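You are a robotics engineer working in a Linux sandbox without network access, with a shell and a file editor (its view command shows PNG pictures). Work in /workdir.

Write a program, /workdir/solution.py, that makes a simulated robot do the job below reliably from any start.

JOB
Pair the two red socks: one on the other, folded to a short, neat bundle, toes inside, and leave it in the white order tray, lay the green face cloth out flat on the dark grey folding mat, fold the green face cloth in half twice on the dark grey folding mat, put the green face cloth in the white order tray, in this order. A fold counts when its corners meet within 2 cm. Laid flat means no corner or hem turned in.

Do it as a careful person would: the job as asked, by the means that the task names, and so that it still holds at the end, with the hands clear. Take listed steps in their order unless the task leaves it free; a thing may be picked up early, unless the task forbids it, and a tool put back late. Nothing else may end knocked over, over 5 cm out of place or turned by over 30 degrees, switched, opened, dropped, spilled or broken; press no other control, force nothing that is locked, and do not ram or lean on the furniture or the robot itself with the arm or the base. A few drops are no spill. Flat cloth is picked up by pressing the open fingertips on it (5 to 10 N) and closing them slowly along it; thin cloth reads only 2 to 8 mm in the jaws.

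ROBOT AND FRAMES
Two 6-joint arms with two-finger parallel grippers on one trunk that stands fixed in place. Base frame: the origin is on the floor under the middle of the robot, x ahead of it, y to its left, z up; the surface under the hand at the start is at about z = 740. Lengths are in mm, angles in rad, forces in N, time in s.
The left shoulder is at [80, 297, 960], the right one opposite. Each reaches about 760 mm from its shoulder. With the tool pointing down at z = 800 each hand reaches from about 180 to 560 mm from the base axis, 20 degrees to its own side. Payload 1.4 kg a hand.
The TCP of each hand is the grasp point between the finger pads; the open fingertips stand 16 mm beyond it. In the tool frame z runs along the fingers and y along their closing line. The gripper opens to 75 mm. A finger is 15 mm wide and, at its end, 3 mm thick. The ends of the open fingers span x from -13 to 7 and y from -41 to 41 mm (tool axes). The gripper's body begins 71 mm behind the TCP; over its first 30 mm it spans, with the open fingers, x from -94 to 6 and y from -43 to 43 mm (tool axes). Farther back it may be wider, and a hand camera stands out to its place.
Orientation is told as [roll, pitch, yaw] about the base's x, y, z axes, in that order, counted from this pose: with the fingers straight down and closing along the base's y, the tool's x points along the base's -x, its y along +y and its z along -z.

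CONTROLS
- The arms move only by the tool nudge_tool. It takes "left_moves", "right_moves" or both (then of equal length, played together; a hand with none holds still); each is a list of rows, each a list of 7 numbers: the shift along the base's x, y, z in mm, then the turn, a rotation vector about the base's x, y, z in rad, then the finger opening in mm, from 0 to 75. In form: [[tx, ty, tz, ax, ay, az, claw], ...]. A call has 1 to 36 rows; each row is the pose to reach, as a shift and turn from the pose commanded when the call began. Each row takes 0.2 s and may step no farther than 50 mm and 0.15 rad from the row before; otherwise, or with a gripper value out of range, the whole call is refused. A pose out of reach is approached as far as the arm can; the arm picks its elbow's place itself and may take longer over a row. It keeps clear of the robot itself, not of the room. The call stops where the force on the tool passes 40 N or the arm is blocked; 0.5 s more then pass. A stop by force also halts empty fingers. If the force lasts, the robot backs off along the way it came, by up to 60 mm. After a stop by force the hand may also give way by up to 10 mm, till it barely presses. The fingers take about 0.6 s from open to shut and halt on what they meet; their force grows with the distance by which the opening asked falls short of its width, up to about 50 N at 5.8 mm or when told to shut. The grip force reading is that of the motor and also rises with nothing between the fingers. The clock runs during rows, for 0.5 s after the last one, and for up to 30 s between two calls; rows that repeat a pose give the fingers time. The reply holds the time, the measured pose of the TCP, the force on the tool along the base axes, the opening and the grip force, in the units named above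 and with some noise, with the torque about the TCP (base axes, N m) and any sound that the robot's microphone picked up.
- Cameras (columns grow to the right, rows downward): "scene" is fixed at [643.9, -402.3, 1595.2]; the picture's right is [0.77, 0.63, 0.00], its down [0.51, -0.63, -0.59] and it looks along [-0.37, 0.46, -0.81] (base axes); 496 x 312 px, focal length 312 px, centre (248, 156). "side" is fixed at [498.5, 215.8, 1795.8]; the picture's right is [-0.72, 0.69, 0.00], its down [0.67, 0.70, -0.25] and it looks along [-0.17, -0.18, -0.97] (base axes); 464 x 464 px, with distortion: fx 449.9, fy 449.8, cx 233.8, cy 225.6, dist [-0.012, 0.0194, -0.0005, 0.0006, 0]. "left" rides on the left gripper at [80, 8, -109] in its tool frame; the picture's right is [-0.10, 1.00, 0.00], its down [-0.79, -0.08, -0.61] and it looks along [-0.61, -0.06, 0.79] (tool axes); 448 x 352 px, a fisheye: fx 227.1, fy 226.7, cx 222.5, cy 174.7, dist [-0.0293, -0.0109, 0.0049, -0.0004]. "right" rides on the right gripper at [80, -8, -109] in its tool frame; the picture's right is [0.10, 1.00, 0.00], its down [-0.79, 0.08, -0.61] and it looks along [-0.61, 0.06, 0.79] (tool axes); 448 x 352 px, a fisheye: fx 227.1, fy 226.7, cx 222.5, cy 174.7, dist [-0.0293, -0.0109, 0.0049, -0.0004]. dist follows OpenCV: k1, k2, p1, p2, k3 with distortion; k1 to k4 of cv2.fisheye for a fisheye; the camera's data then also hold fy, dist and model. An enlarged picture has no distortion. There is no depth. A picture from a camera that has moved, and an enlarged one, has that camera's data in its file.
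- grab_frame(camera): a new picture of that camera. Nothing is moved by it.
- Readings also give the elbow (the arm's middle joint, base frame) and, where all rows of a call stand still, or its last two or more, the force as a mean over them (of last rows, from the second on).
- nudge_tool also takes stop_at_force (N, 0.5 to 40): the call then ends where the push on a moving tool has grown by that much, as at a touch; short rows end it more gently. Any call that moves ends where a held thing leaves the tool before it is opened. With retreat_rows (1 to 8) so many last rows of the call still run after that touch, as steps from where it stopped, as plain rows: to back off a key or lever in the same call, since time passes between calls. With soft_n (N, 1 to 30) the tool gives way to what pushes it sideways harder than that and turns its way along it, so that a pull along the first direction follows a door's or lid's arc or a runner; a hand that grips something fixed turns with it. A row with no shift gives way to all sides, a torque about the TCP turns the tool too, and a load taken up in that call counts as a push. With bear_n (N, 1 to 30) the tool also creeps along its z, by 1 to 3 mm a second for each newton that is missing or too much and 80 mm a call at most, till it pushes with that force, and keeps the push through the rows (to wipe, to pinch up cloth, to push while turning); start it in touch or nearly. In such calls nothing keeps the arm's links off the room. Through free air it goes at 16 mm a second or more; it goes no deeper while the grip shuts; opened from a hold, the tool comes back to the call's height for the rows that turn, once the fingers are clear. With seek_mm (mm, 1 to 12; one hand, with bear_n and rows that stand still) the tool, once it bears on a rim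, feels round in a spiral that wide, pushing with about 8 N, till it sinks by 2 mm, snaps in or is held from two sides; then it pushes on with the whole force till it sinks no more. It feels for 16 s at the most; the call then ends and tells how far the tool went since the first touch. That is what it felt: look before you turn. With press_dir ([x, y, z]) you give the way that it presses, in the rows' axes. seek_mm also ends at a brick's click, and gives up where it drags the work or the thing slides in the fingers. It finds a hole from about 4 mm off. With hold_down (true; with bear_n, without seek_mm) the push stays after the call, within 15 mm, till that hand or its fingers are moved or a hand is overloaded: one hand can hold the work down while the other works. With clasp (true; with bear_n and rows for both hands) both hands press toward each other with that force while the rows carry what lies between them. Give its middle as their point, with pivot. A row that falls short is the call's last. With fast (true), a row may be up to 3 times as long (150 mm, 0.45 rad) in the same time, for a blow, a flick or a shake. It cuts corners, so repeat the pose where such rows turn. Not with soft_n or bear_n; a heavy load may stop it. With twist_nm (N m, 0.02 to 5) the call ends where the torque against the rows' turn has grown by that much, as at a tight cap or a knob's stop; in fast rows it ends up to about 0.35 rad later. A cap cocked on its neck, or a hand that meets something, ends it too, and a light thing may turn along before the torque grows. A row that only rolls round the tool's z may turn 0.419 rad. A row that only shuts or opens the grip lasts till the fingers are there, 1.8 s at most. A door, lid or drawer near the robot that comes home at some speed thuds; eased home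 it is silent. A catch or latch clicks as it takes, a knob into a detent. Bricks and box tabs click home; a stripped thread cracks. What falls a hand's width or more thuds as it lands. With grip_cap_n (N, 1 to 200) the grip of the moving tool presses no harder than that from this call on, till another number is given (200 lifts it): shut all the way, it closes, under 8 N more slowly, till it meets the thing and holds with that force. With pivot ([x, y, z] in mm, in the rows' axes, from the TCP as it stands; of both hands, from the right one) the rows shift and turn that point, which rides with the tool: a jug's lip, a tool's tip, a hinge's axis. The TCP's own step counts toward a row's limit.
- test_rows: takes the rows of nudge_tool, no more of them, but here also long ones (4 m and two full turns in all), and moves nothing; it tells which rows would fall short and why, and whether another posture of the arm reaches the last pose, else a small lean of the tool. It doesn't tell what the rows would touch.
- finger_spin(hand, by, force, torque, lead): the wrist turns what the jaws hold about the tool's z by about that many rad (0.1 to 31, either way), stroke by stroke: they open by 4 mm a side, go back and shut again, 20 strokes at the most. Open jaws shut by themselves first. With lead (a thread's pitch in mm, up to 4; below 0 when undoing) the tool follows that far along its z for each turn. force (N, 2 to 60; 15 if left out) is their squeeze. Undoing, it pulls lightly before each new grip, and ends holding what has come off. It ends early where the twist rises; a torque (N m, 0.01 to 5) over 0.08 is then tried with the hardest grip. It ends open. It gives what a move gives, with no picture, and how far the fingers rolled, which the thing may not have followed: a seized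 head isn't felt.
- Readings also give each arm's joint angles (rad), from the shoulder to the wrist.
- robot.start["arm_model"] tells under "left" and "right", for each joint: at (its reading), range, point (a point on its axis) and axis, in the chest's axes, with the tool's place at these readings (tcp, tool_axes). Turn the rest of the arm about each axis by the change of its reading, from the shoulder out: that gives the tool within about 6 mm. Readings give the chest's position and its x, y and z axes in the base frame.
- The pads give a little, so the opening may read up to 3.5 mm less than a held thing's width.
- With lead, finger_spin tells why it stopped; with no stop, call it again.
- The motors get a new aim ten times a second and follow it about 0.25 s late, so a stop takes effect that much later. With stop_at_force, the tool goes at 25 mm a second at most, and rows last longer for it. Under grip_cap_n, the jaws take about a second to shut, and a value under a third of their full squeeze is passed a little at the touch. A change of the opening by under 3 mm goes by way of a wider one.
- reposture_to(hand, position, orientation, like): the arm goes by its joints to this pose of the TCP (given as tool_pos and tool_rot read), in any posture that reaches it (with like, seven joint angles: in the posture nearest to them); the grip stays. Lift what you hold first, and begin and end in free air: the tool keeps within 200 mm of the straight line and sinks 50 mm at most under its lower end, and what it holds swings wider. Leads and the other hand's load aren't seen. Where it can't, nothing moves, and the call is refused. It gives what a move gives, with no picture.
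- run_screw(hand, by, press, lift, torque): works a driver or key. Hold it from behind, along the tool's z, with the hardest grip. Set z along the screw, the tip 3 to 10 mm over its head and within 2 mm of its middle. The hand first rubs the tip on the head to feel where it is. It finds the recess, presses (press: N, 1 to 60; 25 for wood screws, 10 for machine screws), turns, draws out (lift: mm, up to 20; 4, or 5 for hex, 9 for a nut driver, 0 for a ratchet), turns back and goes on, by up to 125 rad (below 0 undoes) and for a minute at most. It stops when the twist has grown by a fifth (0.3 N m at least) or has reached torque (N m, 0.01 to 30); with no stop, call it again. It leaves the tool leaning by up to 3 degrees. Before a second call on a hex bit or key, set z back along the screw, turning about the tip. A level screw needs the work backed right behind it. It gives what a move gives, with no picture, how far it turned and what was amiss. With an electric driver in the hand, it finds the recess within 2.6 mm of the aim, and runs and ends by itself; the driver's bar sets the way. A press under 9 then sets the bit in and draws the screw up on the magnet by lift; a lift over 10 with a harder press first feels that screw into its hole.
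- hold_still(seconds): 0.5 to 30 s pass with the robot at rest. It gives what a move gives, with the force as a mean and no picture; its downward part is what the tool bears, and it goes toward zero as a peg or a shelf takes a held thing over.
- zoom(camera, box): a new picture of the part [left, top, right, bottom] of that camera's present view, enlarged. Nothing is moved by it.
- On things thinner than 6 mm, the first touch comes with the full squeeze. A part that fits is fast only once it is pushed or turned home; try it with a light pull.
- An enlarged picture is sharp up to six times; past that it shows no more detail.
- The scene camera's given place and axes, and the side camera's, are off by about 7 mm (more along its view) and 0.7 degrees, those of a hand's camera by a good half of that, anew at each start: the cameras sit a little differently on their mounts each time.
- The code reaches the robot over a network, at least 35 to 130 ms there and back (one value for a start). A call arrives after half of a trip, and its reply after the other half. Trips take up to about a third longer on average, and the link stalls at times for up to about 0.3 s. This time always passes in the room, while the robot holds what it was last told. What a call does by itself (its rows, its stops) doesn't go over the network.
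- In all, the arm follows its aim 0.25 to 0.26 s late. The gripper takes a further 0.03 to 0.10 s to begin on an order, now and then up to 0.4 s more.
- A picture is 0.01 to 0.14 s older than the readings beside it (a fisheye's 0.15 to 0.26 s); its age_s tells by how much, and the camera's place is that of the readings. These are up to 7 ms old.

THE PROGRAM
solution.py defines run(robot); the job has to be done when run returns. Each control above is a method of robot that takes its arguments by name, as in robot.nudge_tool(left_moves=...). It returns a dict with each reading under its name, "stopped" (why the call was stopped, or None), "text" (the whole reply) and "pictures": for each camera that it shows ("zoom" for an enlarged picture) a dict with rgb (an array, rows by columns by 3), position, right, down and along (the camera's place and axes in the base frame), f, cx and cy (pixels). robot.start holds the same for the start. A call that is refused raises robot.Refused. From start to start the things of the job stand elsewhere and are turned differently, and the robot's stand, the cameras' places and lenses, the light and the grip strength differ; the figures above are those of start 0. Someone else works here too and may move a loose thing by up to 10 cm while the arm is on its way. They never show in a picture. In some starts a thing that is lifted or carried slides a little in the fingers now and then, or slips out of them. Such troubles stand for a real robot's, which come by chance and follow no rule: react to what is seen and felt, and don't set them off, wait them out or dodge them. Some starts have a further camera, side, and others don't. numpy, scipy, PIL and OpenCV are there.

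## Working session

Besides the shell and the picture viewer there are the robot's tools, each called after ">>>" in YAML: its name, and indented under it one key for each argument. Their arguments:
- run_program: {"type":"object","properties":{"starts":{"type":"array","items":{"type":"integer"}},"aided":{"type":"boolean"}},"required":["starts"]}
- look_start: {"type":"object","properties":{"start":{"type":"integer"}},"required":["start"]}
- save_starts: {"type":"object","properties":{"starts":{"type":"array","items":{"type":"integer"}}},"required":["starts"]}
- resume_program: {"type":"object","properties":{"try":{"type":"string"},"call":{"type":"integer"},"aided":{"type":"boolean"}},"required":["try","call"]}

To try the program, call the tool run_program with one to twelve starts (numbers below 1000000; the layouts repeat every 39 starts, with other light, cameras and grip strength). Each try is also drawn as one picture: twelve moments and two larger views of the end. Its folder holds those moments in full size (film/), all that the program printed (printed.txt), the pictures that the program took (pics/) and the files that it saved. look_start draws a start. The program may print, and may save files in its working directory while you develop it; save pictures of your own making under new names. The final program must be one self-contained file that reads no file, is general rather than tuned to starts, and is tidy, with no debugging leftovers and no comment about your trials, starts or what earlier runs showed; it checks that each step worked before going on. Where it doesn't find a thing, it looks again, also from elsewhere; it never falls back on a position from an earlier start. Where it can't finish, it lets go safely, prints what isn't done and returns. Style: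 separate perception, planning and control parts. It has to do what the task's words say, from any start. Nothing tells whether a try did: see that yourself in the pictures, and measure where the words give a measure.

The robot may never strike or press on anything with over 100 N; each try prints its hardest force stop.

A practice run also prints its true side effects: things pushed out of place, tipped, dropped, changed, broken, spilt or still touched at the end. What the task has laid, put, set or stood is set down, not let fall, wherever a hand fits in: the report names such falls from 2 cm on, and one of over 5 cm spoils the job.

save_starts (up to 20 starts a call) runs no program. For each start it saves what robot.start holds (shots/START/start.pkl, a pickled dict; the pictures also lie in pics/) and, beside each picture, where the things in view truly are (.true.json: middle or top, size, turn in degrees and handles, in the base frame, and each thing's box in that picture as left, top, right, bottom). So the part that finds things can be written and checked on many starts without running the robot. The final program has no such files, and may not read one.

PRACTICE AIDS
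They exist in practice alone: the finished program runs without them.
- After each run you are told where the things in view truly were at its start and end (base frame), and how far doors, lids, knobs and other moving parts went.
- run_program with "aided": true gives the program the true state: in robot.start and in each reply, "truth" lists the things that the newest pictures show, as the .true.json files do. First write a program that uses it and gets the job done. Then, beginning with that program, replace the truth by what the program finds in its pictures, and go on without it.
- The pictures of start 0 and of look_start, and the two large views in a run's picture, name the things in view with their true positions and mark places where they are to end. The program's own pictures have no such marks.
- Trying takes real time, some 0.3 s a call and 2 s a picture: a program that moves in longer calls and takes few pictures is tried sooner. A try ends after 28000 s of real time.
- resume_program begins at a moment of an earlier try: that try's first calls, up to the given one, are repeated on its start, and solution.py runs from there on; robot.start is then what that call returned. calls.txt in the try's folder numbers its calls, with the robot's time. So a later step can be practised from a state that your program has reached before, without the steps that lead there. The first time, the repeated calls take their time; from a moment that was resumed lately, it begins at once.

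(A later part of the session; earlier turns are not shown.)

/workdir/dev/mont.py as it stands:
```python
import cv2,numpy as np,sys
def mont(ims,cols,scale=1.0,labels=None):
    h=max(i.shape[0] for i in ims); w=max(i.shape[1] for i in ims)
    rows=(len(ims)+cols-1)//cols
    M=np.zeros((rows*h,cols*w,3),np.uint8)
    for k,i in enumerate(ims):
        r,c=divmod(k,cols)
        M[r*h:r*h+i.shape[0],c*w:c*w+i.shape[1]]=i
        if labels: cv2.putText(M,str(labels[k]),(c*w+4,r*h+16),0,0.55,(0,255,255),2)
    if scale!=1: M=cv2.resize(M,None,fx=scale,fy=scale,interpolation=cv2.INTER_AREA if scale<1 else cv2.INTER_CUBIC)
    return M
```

```bash
cd /workdir && cat src/p1_calib.py src/p2_socks.py src/p3_cloth.py src/p6_job.py
```

```text
# ======================================================================================
# Perception: colours, the mat, and calibration against it
# ======================================================================================

def colours(rgb, blur=0.7):
    """Redness and yellowness (log ratios, so shade has no say) and brightness."""
    image = cv2.GaussianBlur(rgb.astype(np.float32), (0, 0), blur) + 3
    r, g, b = np.log(image).transpose(2, 0, 1)
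    return r - g, (r + g) / 2 - b, image.mean(2)


def red_mask(rgb):
    redness, _, bright = colours(rgb)
    return (redness > 0.33) & (bright > 22)


def green_mask(rgb):
    redness, yellowness, bright = colours(rgb)
    return (redness < -0.31) & (yellowness > 0.45 * redness - 0.05) & (bright > 12)


def parts(mask, least):
    """Connected parts of a mask with at least so many cells, largest first."""
    count, labels, stats, _ = cv2.connectedComponentsWithStats(mask.astype(np.uint8), connectivity=4)
    order = sorted(range(1, count), key=lambda i: -stats[i, cv2.CC_STAT_AREA])
    return [labels == i for i in order if stats[i, cv2.CC_STAT_AREA] >= least]


def opened(mask, size):
    disc = cv2.getStructuringElement(cv2.MORPH_ELLIPSE, (size, size))
    return cv2.morphologyEx(mask.astype(np.uint8), cv2.MORPH_OPEN, disc) > 0


def grown(mask, size):
    return cv2.dilate(mask.astype(np.uint8), cv2.getStructuringElement(cv2.MORPH_ELLIPSE, (size, size))) > 0


BENCH = Grid((100, -600), (900, 700), 2.0)


def find_mat(view):
    """The dark grey rectangle that the bench's yellow top surrounds, roughly."""
    top = BENCH.warp(view, MAT_Z)
    redness, yellowness, bright = colours(top, 1.0)
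    bench = (yellowness > 0.07) & (np.abs(redness - 0.04) < 0.15) & (bright > 70)
    if bench.sum() < 5000:
        return None
    level, tint = np.median(bright[bench]), np.median(yellowness[bench])
    grey = (np.abs(yellowness - tint + 0.36) < 0.15) & (np.abs(redness + 0.12) < 0.2)
    grey &= (bright > 0.33 * level) & (bright < 0.72 * level)
    best, best_score = None, 0.6
    for part in parts(opened(grey | grown(red_mask(top), 5), 9), 12000):
        rect = Rect.around(BENCH.xy[part])
        rim = grown(part, 13) & ~grown(part, 5)
        score = part.sum() * BENCH.cell ** 2 / (rect.long * rect.wide) * min(1, 2 * bench[rim].mean())
        if score > best_score and rect.long < 520:
            best, best_score = rect, score
    return best


def mat_edges(view, mat, reach=45):
    """Pixels on the mat's edges near where they are expected, as (edge number, pixels)."""
    redness, yellowness, bright = colours(view.rgb)
    image = view.rgb.astype(np.float32)
    warmth = cv2.GaussianBlur(image[..., :2].mean(2) - image[..., 2], (0, 0), 0.6)
    across, found = np.arange(-reach, reach + 0.1, 0.5), []
    for number, (a, b) in enumerate(zip(mat.corners, np.roll(mat.corners, -1, 0))):
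        along = np.arange(4, length(b - a) - 3, 4.0)
        points = at_height(a + along[:, None, None] * unit(b - a) - across[:, None] * left_of(unit(b - a)), MAT_Z)
        (red_in, red_out), (yellow_in, yellow_out), (bright_in, bright_out) = (
            (values[:, :-20], values[:, 20:]) for values in
            (view.sample(channel, points) for channel in (redness, yellowness, bright)))
        like_edge = (yellow_out - yellow_in > 0.2) & (np.abs(red_out - 0.04) < 0.2) & (np.abs(red_in + 0.12) < 0.18)
        like_edge &= (bright_in > 0.38 * bright_out) & (bright_in < 0.8 * bright_out)
        slope = ndimage.gaussian_filter1d(view.sample(warmth, points), 3, axis=1, order=1)[:, 10:-10]
        slope = np.nan_to_num(np.where(like_edge, slope, 0))
        rows = np.nonzero(slope.max(1) > 1)[0]
        if len(rows) < 15:
            continue
        columns = slope[rows].argmax(1) + 10
        straight = on_one_line(along[rows], across[columns], 1.2)
        if straight.sum() >= 15:
            found.append((number, view.pixels(points[rows, columns][straight])))
    return found


def on_one_line(x, y, tolerance):
    """The largest set of points on one gently sloping line."""
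    best = np.zeros(len(x), bool)
    for slope in np.arange(-0.2, 0.2, 0.004):
        rest = y - slope * x
        near = np.abs(rest[:, None] - rest) < tolerance
        best = max(best, near[near.sum(1).argmax()], key=np.sum)
    return best


def finger_end(sign, gap):
    return np.array([5.3, sign * (gap / 2 + 2.3), 16.0])


def find_fingertips(view, tool, gap):
    """Where the dark fingertips show in their hand's picture, as (side, pixel)."""
    bright, found = cv2.GaussianBlur(view.rgb.max(2).astype(np.float32), (0, 0), 0.5), []
    for sign in (-1, 1):
        x, y = np.round(view.pixels(tool.p + tool.R @ finger_end(sign, gap))).astype(int) - [24, 22]
        window = bright[y:y + 62, x:x + 48]
        dark, behind = np.percentile(window, 6), np.median(window[:10])
        if behind < 1.8 * dark:
            continue
        finger = cv2.resize(window, None, fx=4, fy=4) < (dark + min(behind, 2.8 * dark)) / 2
        rows, columns = np.nonzero(parts(finger, 1)[0])
        end = rows < rows.min() + 8
        if rows.min() > 0 and np.ptp(columns[end]) < 32:
            found.append((sign, (np.array([columns[end].mean(), rows.min()]) + 0.5) / 4 - 0.5 + [x, y]))
    return found


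Shot = namedtuple("Shot", "camera view edges tool jacobian tips gap")


class Calibration:
    """How far the cameras and the hands truly are from where they are said to be.

    A fixed camera has a shift and a turn. A hand has an offset for each joint, a shift and
    a turn of the whole arm, and a shift and a turn of its camera on the gripper.
    """

    FIXED_SPREAD = np.repeat([6.0, 0.009], 3)
    HAND_SPREAD = np.r_[np.repeat([0.015, 0.035], 3), np.repeat([6.0, 0.01, 4.0, 0.005], 3)]

    def __init__(self, cameras, mat):
        self.mat = mat
        self.spread = {name: self.HAND_SPREAD if name in HANDS else self.FIXED_SPREAD for name in cameras}
        self.error = {name: 0 * spread for name, spread in self.spread.items()}

    def tool_error(self, hand, jacobian):
        error = self.error[hand]
        change = jacobian @ error[:6] + error[6:12]
        return change[:3], turn(change[3:])

    def true_tool(self, hand, read, jacobian):
        shift, twist = self.tool_error(hand, jacobian)
        return Pose(read.p + shift, twist @ read.R)

    def true_view(self, camera, view, tool=None, jacobian=None):
        error = self.error[camera]
        if camera not in HANDS:
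            return view.placed(view.position + error[:3], view.axes @ turn(error[3:]))
        true = self.true_tool(camera, tool, jacobian)
        mount = tool.R.T @ (view.position - tool.p) + error[12:15]
        return view.placed(true.p + true.R @ mount, view.axes @ tool.R @ turn(error[15:]) @ true.R.T)

    def _misses(self, shot):
        view = self.true_view(shot.camera, shot.view, shot.tool, shot.jacobian)
        corners, misses = self.mat.corners, []
        for number, pixels in shot.edges:
            normal = left_of(unit(corners[(number + 1) % 4] - corners[number]))
            off = (view.on_plane(pixels, MAT_Z) - corners[number]) @ normal
            misses.append(off / np.sqrt(len(off) * (1.5 if shot.camera in HANDS else 0.2)))
        for sign, pixel in shot.tips:
            true = self.true_tool(shot.camera, shot.tool, shot.jacobian)
            misses.append((view.pixels(true.p + true.R @ finger_end(sign, shot.gap)) - pixel) / 2)
        return misses

    def fit(self, shots):
        """Fits all errors and the mat to the mat's edges and the fingertips in the shots."""
        names, mat = list(self.spread), np.array(self.mat)
        splits = np.cumsum([len(self.spread[name]) for name in names])

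        def misses(x):
            *errors, change = np.split(x, splits)
            self.error = {name: error * self.spread[name] for name, error in zip(names, errors)}
            self.mat = Rect(*(mat + change * [50, 50, 0.2, 50, 50]))
            return np.concatenate([x] + [miss for shot in shots for miss in self._misses(shot)])

        def outliers_lightly(squares):
            soft = 1 + squares / 0.5
            rho = np.array([0.5 * np.log(soft), 1 / soft, -2 / soft ** 2])
            rho[:, :splits[-1] + 5] = [squares[:splits[-1] + 5], np.ones(splits[-1] + 5), np.zeros(splits[-1] + 5)]
            return rho

        rough = least_squares(misses, np.zeros(splits[-1] + 5), loss="soft_l1", max_nfev=8)
        misses(least_squares(misses, rough.x, loss=outliers_lightly, max_nfev=8).x)


# ======================================================================================
# Perception: socks
# ======================================================================================

class Sock(namedtuple("Sock", "toe heel cuff width points")):
    """A sock lying flat: its middle line from the toe by the heel to the cuff, and the points it covers."""

    @property
    def foot(self):
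        return length(self.heel - self.toe)

    @property
    def size(self):
        return self.foot + length(self.cuff - self.heel)

    def at(self, s):
        """The point so far from the toe, and the way to the cuff there."""
        way = unit(self.heel - self.toe) if s < self.foot else unit(self.cuff - self.heel)
        return self.heel + (s - self.foot) * way, way


def read_sock(points, cell):
    """Fits a bent middle line to the points of a long strip; the blunter end is the cuff."""
    pairs = cKDTree(points).query_pairs(2.3 * cell, output_type="ndarray")
    graph = sparse.coo_matrix((length(points[pairs[:, 0]] - points[pairs[:, 1]]), pairs.T), (len(points),) * 2)
    far = dijkstra(graph, False, 0)
    for _ in range(2):
        near, far = far, dijkstra(graph, False, np.where(np.isfinite(far), far, 0).argmax())
    share = near / (near + far)
    ends = []
    for half in (share, 1 - share):
        outer, inner = (points[(half > low) & (half < low + 0.12)].mean(0) for low in (0.14, 0.28))
        way, limb = unit(outer - inner), points[half < 0.42]
        for _ in range(3):
            along, across = (limb - outer) @ way, (limb - outer) @ left_of(way)
            stations = np.arange(along.max() - 105, along.max() - 35, 6.0)
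            slices = [across[np.abs(along - s) < 3] for s in stations]
            known = [(s, (c.min() + c.max()) / 2, np.ptp(c)) for s, c in zip(stations, slices) if len(c)]
            s, middle, width = np.transpose(known)
            slope, offset = np.polyfit(s, middle, 1)
            outer, way = outer + offset * left_of(way), unit(way + slope * left_of(way))
        along = (limb - outer) @ way
        reach = np.percentile(along, 99.5)
        ends.append(((along > reach - 14).sum(), outer + reach * way, way, np.median(width) + cell))
    (_, toe, toe_way, width), (_, cuff, cuff_way, _) = sorted(ends, key=lambda end: end[0])
    heel = points[np.abs(share - 0.5) < 0.03].mean(0)
    if abs(toe_way @ left_of(cuff_way)) > 0.3:
        heel = toe + toe_way * np.linalg.solve(np.c_[toe_way, -cuff_way], cuff - toe)[0]
    return Sock(toe, heel, cuff, width, points)


# ======================================================================================
# Perception: the face cloth
# ======================================================================================

Corner = namedtuple("Corner", "p inward angle score")


def evenly(outline, step=1.0):
    """A closed outline, smoothed a little and sampled at equal steps."""
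    points = ndimage.gaussian_filter1d(outline, 1.2, axis=0, mode="wrap")
    points = np.vstack([points, points[:1]])
    along = np.r_[0, np.cumsum(length(np.diff(points, axis=0)))]
    return np.stack([np.interp(np.arange(0, along[-1], step), along, values) for values in points.T], -1)


def find_corners(outline):
    """The outline's outward bends, each scored by how much it looks like a corner of the cloth."""
    def bend(reach):
        return wrap(heading(np.roll(outline, -reach, 0) - outline) - heading(outline - np.roll(outline, reach, 0)))

    sharp = bend(8) + bend(18)
    corners = []
    for peak in np.nonzero((sharp == ndimage.maximum_filter1d(sharp, 25, mode="wrap")) & (sharp > 0.9))[0]:
        lines, runs = [], []
        for sign in (-1, 1):
            side = outline[(peak + sign * np.arange(4, 150)) % len(outline)]
            way = np.linalg.svd(side[:24] - side[:24].mean(0))[2][0]
            way = way * np.sign(way @ (side[23] - side[0]))
            astray = np.abs((side - side[:24].mean(0)) @ left_of(way)) > 1.5 + 0.08 * np.arange(len(side))
            lines.append((side[:24].mean(0), way))
            runs.append(astray.argmax() if astray.any() else len(side))
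        (a, way_a), (b, way_b) = lines
        angle = np.arccos(np.clip(way_a @ way_b, -1, 1))
        point, blunt = outline[peak], 10.0
        if 0.3 < angle < 2.6:
            crossing = a + way_a * np.linalg.solve(np.c_[way_a, -way_b], b - a)[0]
            blunt = length(crossing - point)
            point = crossing if blunt < 6 else point
        score = np.exp(-((angle - np.pi / 2) / 0.4) ** 2 - (max(blunt - 2.5, 0) / 3) ** 2)
        corners.append(Corner(point, unit(way_a + way_b), angle, score * np.prod(1 - np.exp(-np.array(runs) / 35))))
    return corners


class Sight:
    """One thing as a picture shows it, mapped onto the plane that it lies in."""

    def __init__(self, grid, top, mask, z):
        self.grid, self.top, self.mask, self.z = grid, top, ndimage.binary_fill_holes(mask), z
        self.outline = evenly(grid.outline(self.mask))
        self.points = grid.xy[self.mask]
        self.centre = self.points.mean(0)
        self.area = len(self.points) * grid.cell ** 2

    def covers(self, xy):
        columns, rows = np.moveaxis(self.grid.cells(xy), -1, 0)
        return ndimage.map_coordinates(self.mask.astype(np.float32), [rows, columns], order=1)

    def shade(self):
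        """Brightness against its surroundings within the thing, as a log ratio; creases show dark."""
        inside = cv2.erode(self.mask.astype(np.uint8), np.ones((7, 7))).astype(np.float32)
        level = np.log(colours(self.top, 1.0)[2])
        around = cv2.GaussianBlur(level * inside, (0, 0), 14) / (cv2.GaussianBlur(inside, (0, 0), 14) + 1e-6)
        return (level - around) * inside


def four_corners(outline):
    """The four-sided figure that the outline's straight sides make, anticlockwise."""
    corners = Rect.around(outline).corners
    for _ in range(2):
        ends = []
        for a, b in zip(corners, np.roll(corners, -1, 0)):
            way = unit(b - a)
            along, aside = (outline - a) @ way, (outline - a) @ left_of(way)
            side = (np.abs(aside) < 25) & (along > 15) & (along < length(b - a) - 15)
            if side.sum() < 10:
                return corners
            slope, offset = np.polyfit(along[side], aside[side], 1)
            ends.append((a + offset * left_of(way), way + slope * left_of(way)))
        corners = np.array([p + u * np.linalg.solve(np.c_[u, -v], q - p)[0]
                            for (p, u), (q, v) in zip(ends, ends[-1:] + ends[:-1])])
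    return corners


def drift(view, sight, colour, point, reach=20):
    """How far from the sight a hand's picture shows the thing around a point, and the share that still differs."""
    grid = Grid(point[:2] - 90, point[:2] + 90, 1.5)
    top = grid.warp(view, sight.z)
    seen = colour(top)
    known = (length(grid.xy - point[:2]) < 85) & (view.pixels(at_height(grid.xy, sight.z))[..., 1] < 150)
    known &= top.max(2) > 0
    xy, seen = grid.xy[known], seen[known]

    def differs(shift):
        return np.abs(sight.covers(xy - shift) - seen).mean()

    best = np.zeros(2)
    for step in (reach / 3, reach / 9, reach / 27):
        best = min((best + step * np.array(s) for s in product(range(-2, 3), repeat=2)),
                   key=lambda shift: differs(shift) + 4e-5 * shift @ shift)
    return best, differs(best)


# ======================================================================================
# The job
# ======================================================================================

def box_points(low, high, height=0.0):
    return np.array(list(product((low[0], high[0]), (low[1], high[1]), (MAT_Z, MAT_Z + height))))


def calibrate(body):
    """Finds the mat and measures the cameras' and the hands' errors against it."""
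    body.park()
    mat = None
    for camera in body.fixed:
        mat = mat or find_mat(body.raw_picture(camera))
    if mat is None:
        raise Unfinished("the folding mat was not found")
    shots = []
    for camera in body.fixed:
        view = body.raw_close_up(camera, box_points(mat.corners.min(0) - 30, mat.corners.max(0) + 30))
        shots.append(Shot(camera, view, mat_edges(view, mat), None, None, [], 0))
    for ahead, aside, z, yaw, lean in ((-70, 150, 930, -0.3, 0.2), (-70, 160, 825, -0.8, 0.0),
                                       (-40, 130, 825, 0.5, 0.1), (90, 140, 830, -0.3, 0.5)):
        ways = {}
        for hand, arm in body.arms.items():
            reach = mat.centre + [ahead, aside * SIDE[hand]] - arm.chain.base[:2]
            place = arm.chain.base[:2] + unit(reach) * min(length(reach), 460 + 200 * lean)
            ways[hand] = [Way(at_height(place, z), tool_axes(yaw * SIDE[hand], lean))]
        body.move(ways, rest=4)
        for hand, arm in body.arms.items():
            view = body.raw_picture(hand)
            shots.append(Shot(hand, view, mat_edges(view, mat), arm.read, arm.jacobian,
                              find_fingertips(view, arm.read, arm.opening), arm.opening))
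    calibration = Calibration(body.plain, mat)
    calibration.fit(shots)
    body.use(calibration)
    return shots
```

```bash
cd /workdir && cat dev/hook.py dev/exp.py dev/rows.py dev/build.sh; sed -i 's/ok=sides.min()>268 and np.ptp(sides)<10 and tips.max()<8 and dark<150/ok=sides.min()>265 and np.ptp(sides)<13 and tips.max()<10 and dark<250/' dev/exp2.py
```

```text
"""development harness: logs every call, keeps the truth"""
import sys,os,pickle,time,json
import numpy as np, cv2
np.set_printoptions(precision=1,suppress=True,linewidth=200)
class Spy:
    def __init__(s,robot):
        s.r=robot; s.start=robot.start; s.Refused=robot.Refused; s.n=0; s.truth=robot.start.get('truth'); s.f=open('log.txt','w'); s.rec=[]; s.t0=time.time(); s.clock=0; s.body=None; s.quiet=False
        s.number=int(os.getcwd().split('start')[-1].split('_')[0])
    def log(s,*a): print(*a,file=s.f,flush=True)
    def __getattr__(s,name):
        def call(**kw):
            r=getattr(s.r,name)(**kw); s.n+=1
            if r.get('truth'): s.truth=r['truth']
            s.clock=r.get('clock',s.clock)
            if name in('nudge_tool','hold_still'):
                s.rec.append((s.n,name,kw,{k:v for k,v in r.items() if k not in('pictures','truth','text')}))
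                t=f"#{s.n} [{s.clock:.0f}|{time.time()-s.t0:.0f}] {name[:5]} {({k:v for k,v in kw.items() if 'moves' not in k and k!='press_dir'}) or ''}"
                for h in('left','right'):
                    if h+'_moves' in kw:
                        p=r[h+'_tool_pos']
                        if s.body:
                            s.body.arms[h].update(r); p=s.body.arms[h].tip.p
                        t+=f" {h[0].upper()}{len(kw[h+'_moves'])} {np.array(p)} Fz={r[h+'_contact_force'][2]} g={r[h+'_finger_gap']}/{r[h+'_gripper_force']:.0f}"
                if r['stopped']: t+=' STOP '+r['stopped'][:90]
                for k in r:
                    if 'reach' in k or 'sound' in k or 'clear' in k: t+=f' !{k[:24]}: {str(r[k])[-90:]}'
                s.log(t)
            return r
        return call
    def things(s,name): return [t for t in (s.truth or []) if t['name']==name]
    def save(s): pickle.dump(s.rec,open('rec.pkl','wb'))
def saveimg(name,rgb): cv2.imwrite(name+'.png',np.ascontiguousarray(rgb[...,::-1]))
def begin(robot,fresh=False):
    import work as W
    spy=Spy(robot); b=W.Body(spy); spy.body=b
    f=f'/workdir/dev/cal_{spy.number}.pkl'
    if fresh or not os.path.exists(f):
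        shots=W.calibrate(b); pickle.dump((b.calibration,shots),open(f,'wb'))
    else: b.use(pickle.load(open(f,'rb'))[0])
    return spy,b
def resume(robot):
    import work as W
    spy=Spy(robot); st=pickle.load(open(f'/workdir/shots/{spy.number}/start.pkl','rb'))
    spy.start=st; b=W.Body(spy); spy.body=b; b.use(pickle.load(open(f'/workdir/dev/cal_{spy.number}.pkl','rb'))[0])
    b.wait(0.5)
    for a in b.arms.values(): a.command=a.read; a.gap=a.opening if a.opening>20 else 0
    return spy,b
def snap(b,name,centre,rad=150,h=60,cams=('scene','side')):
    import work as W
    c=np.array(centre[:2],float); ims=[]
    for cam in cams:
        if cam in W.HANDS: ims.append(b.raw_picture(cam).rgb)
        elif cam in b.plain: ims.append(b.close_up(cam,W.box_points(c-rad,c+rad,h)).rgb)
    b.robot.k=getattr(b.robot,'__dict__').get('k',0)+1
    for cam,im in zip(cams,ims): saveimg(f's{b.robot.k:02d}_{name}_{cam}',im)
from work import *
from hook import *
import pickle
FREE=np.zeros(len(YAWS))
def cloth(spy): return spy.things('green face cloth')[0]
def socks(b):
    m=b.calibration.mat; g=Grid(m.centre-240,m.centre+240,2.)
    v=b.close_up('scene',box_points(m.centre-210,m.centre+210))
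    return sorted([read_sock(g.xy[p],2.) for p in parts(red_mask(g.warp(v,749)),1500)],key=lambda s:s.heel[0])
def true_tray(b):
    t=[t for t in b.robot.things('white order tray') if 'top' in t][0]
    b.space.tray=Rect(*t['top'][:2],np.radians(t['yaw']-90),340,210)
def clear_socks(b):
    h='left'
    for k,S in enumerate(socks(b)):
        p=at_height(S.at(S.size-100)[0],742); g,_=b.space.hold({h:p},{h:closing_along(left_of(S.at(S.size-100)[1]),.1)}); R=tip_pose(g[h]).R
        b.move({h:[Way(at_height(p,830),R,70),Way(at_height(p,735),R),Way(gap=0)]},speed=240,rest=2)
        q=b.calibration.mat.centre*[0,1]+[330+80*k,440]
        b.move({h:[Way(at_height(p,960)),Way(at_height(q,960),tool_axes(0,.1)),Way(at_height(q,830)),Way(gap=70)]},speed=240,rest=2)
    b.park([h])
def look(b,name,cams=('side','scene')):
    m=b.calibration.mat; g=Grid(m.centre-[260,480],m.centre+[300,300],3.)
    v=b.picture('side'); pts=g.xy[parts(green_mask(g.warp(v,750)),200)[0]]
    lo,hi=pts.min(0)-25,pts.max(0)+25
    V={c:b.close_up(c,box_points(lo,hi,40)) if c not in HANDS else b.picture(c) for c in cams}
    b.robot.k=b.robot.__dict__.get('k',0)+1
    pickle.dump((V,lo,hi,{h:a.tip for h,a in b.arms.items()}),open(f'look{b.robot.k:02d}.pkl','wb'))
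    g=Grid(lo,hi,1.); top=g.warp(V['side'],747); mask=parts(green_mask(top),200)[0]
    out=evenly(g.outline(mask)); C=find_corners(out)
    return g,top,mask,out,C,f's{b.robot.k:02d}_{name}'
def draw(L,marks=(),text=''):
    g,top,mask,out,C,name=L; im=np.ascontiguousarray(top[...,::-1]).copy()
    I=lambda p:tuple(int(v) for v in g.cells(p).round())
    for c in C: cv2.putText(im,f'{c.score*10:.0f}',I(c.p-c.inward*12+[-4,4]),0,.45,(0,255,255),1)
    for p in marks: cv2.circle(im,I(p),6,(0,0,255),2)
    cv2.putText(im,f'{np.sqrt(mask.sum()):.0f} {text}',(3,im.shape[0]-5),0,.5,(255,255,255),1)
    cv2.imwrite(name+'.png',im)
"""one row per start: rows.py RUN pattern [cell size]"""
import sys,glob,os,re; sys.path.insert(0,'/workdir/dev')
from mont import *
run,pat=sys.argv[1:3]; cell=int(sys.argv[3]) if len(sys.argv)>3 else 220; only=sys.argv[4].split(',') if len(sys.argv)>4 else None
R=[]
for d in sorted(glob.glob(f'/workdir/runs/{run}_start*'),key=lambda d:int(d.split('start')[-1])):
    if only and d.split('start')[-1] not in only: continue
    fs=sorted(f for p in pat.split(',') for f in glob.glob(d+'/'+p)); row=[]
    for f in fs:
        im=cv2.imread(f); s=cell/max(im.shape[:2]); im=cv2.resize(im,None,fx=s,fy=s,interpolation=cv2.INTER_AREA if s<1 else cv2.INTER_CUBIC)
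        c=np.zeros((cell,cell,3),np.uint8); c[:im.shape[0],:im.shape[1]]=im[:cell,:cell]
        cv2.putText(c,d.split('start')[-1]+' '+os.path.basename(f)[1:-4][:18],(2,11),0,.4,(0,255,255),1); row.append(c)
    if row: R.append(np.hstack(row))
W=max(r.shape[1] for r in R); k=max(1,int(np.sqrt(len(R)*cell/W*1.2)))
cv2.imwrite('/workdir/dev/m1.png',mont(R,k))
#!/bin/bash
cd /workdir; cat src/p*.py > dev/work.py
```

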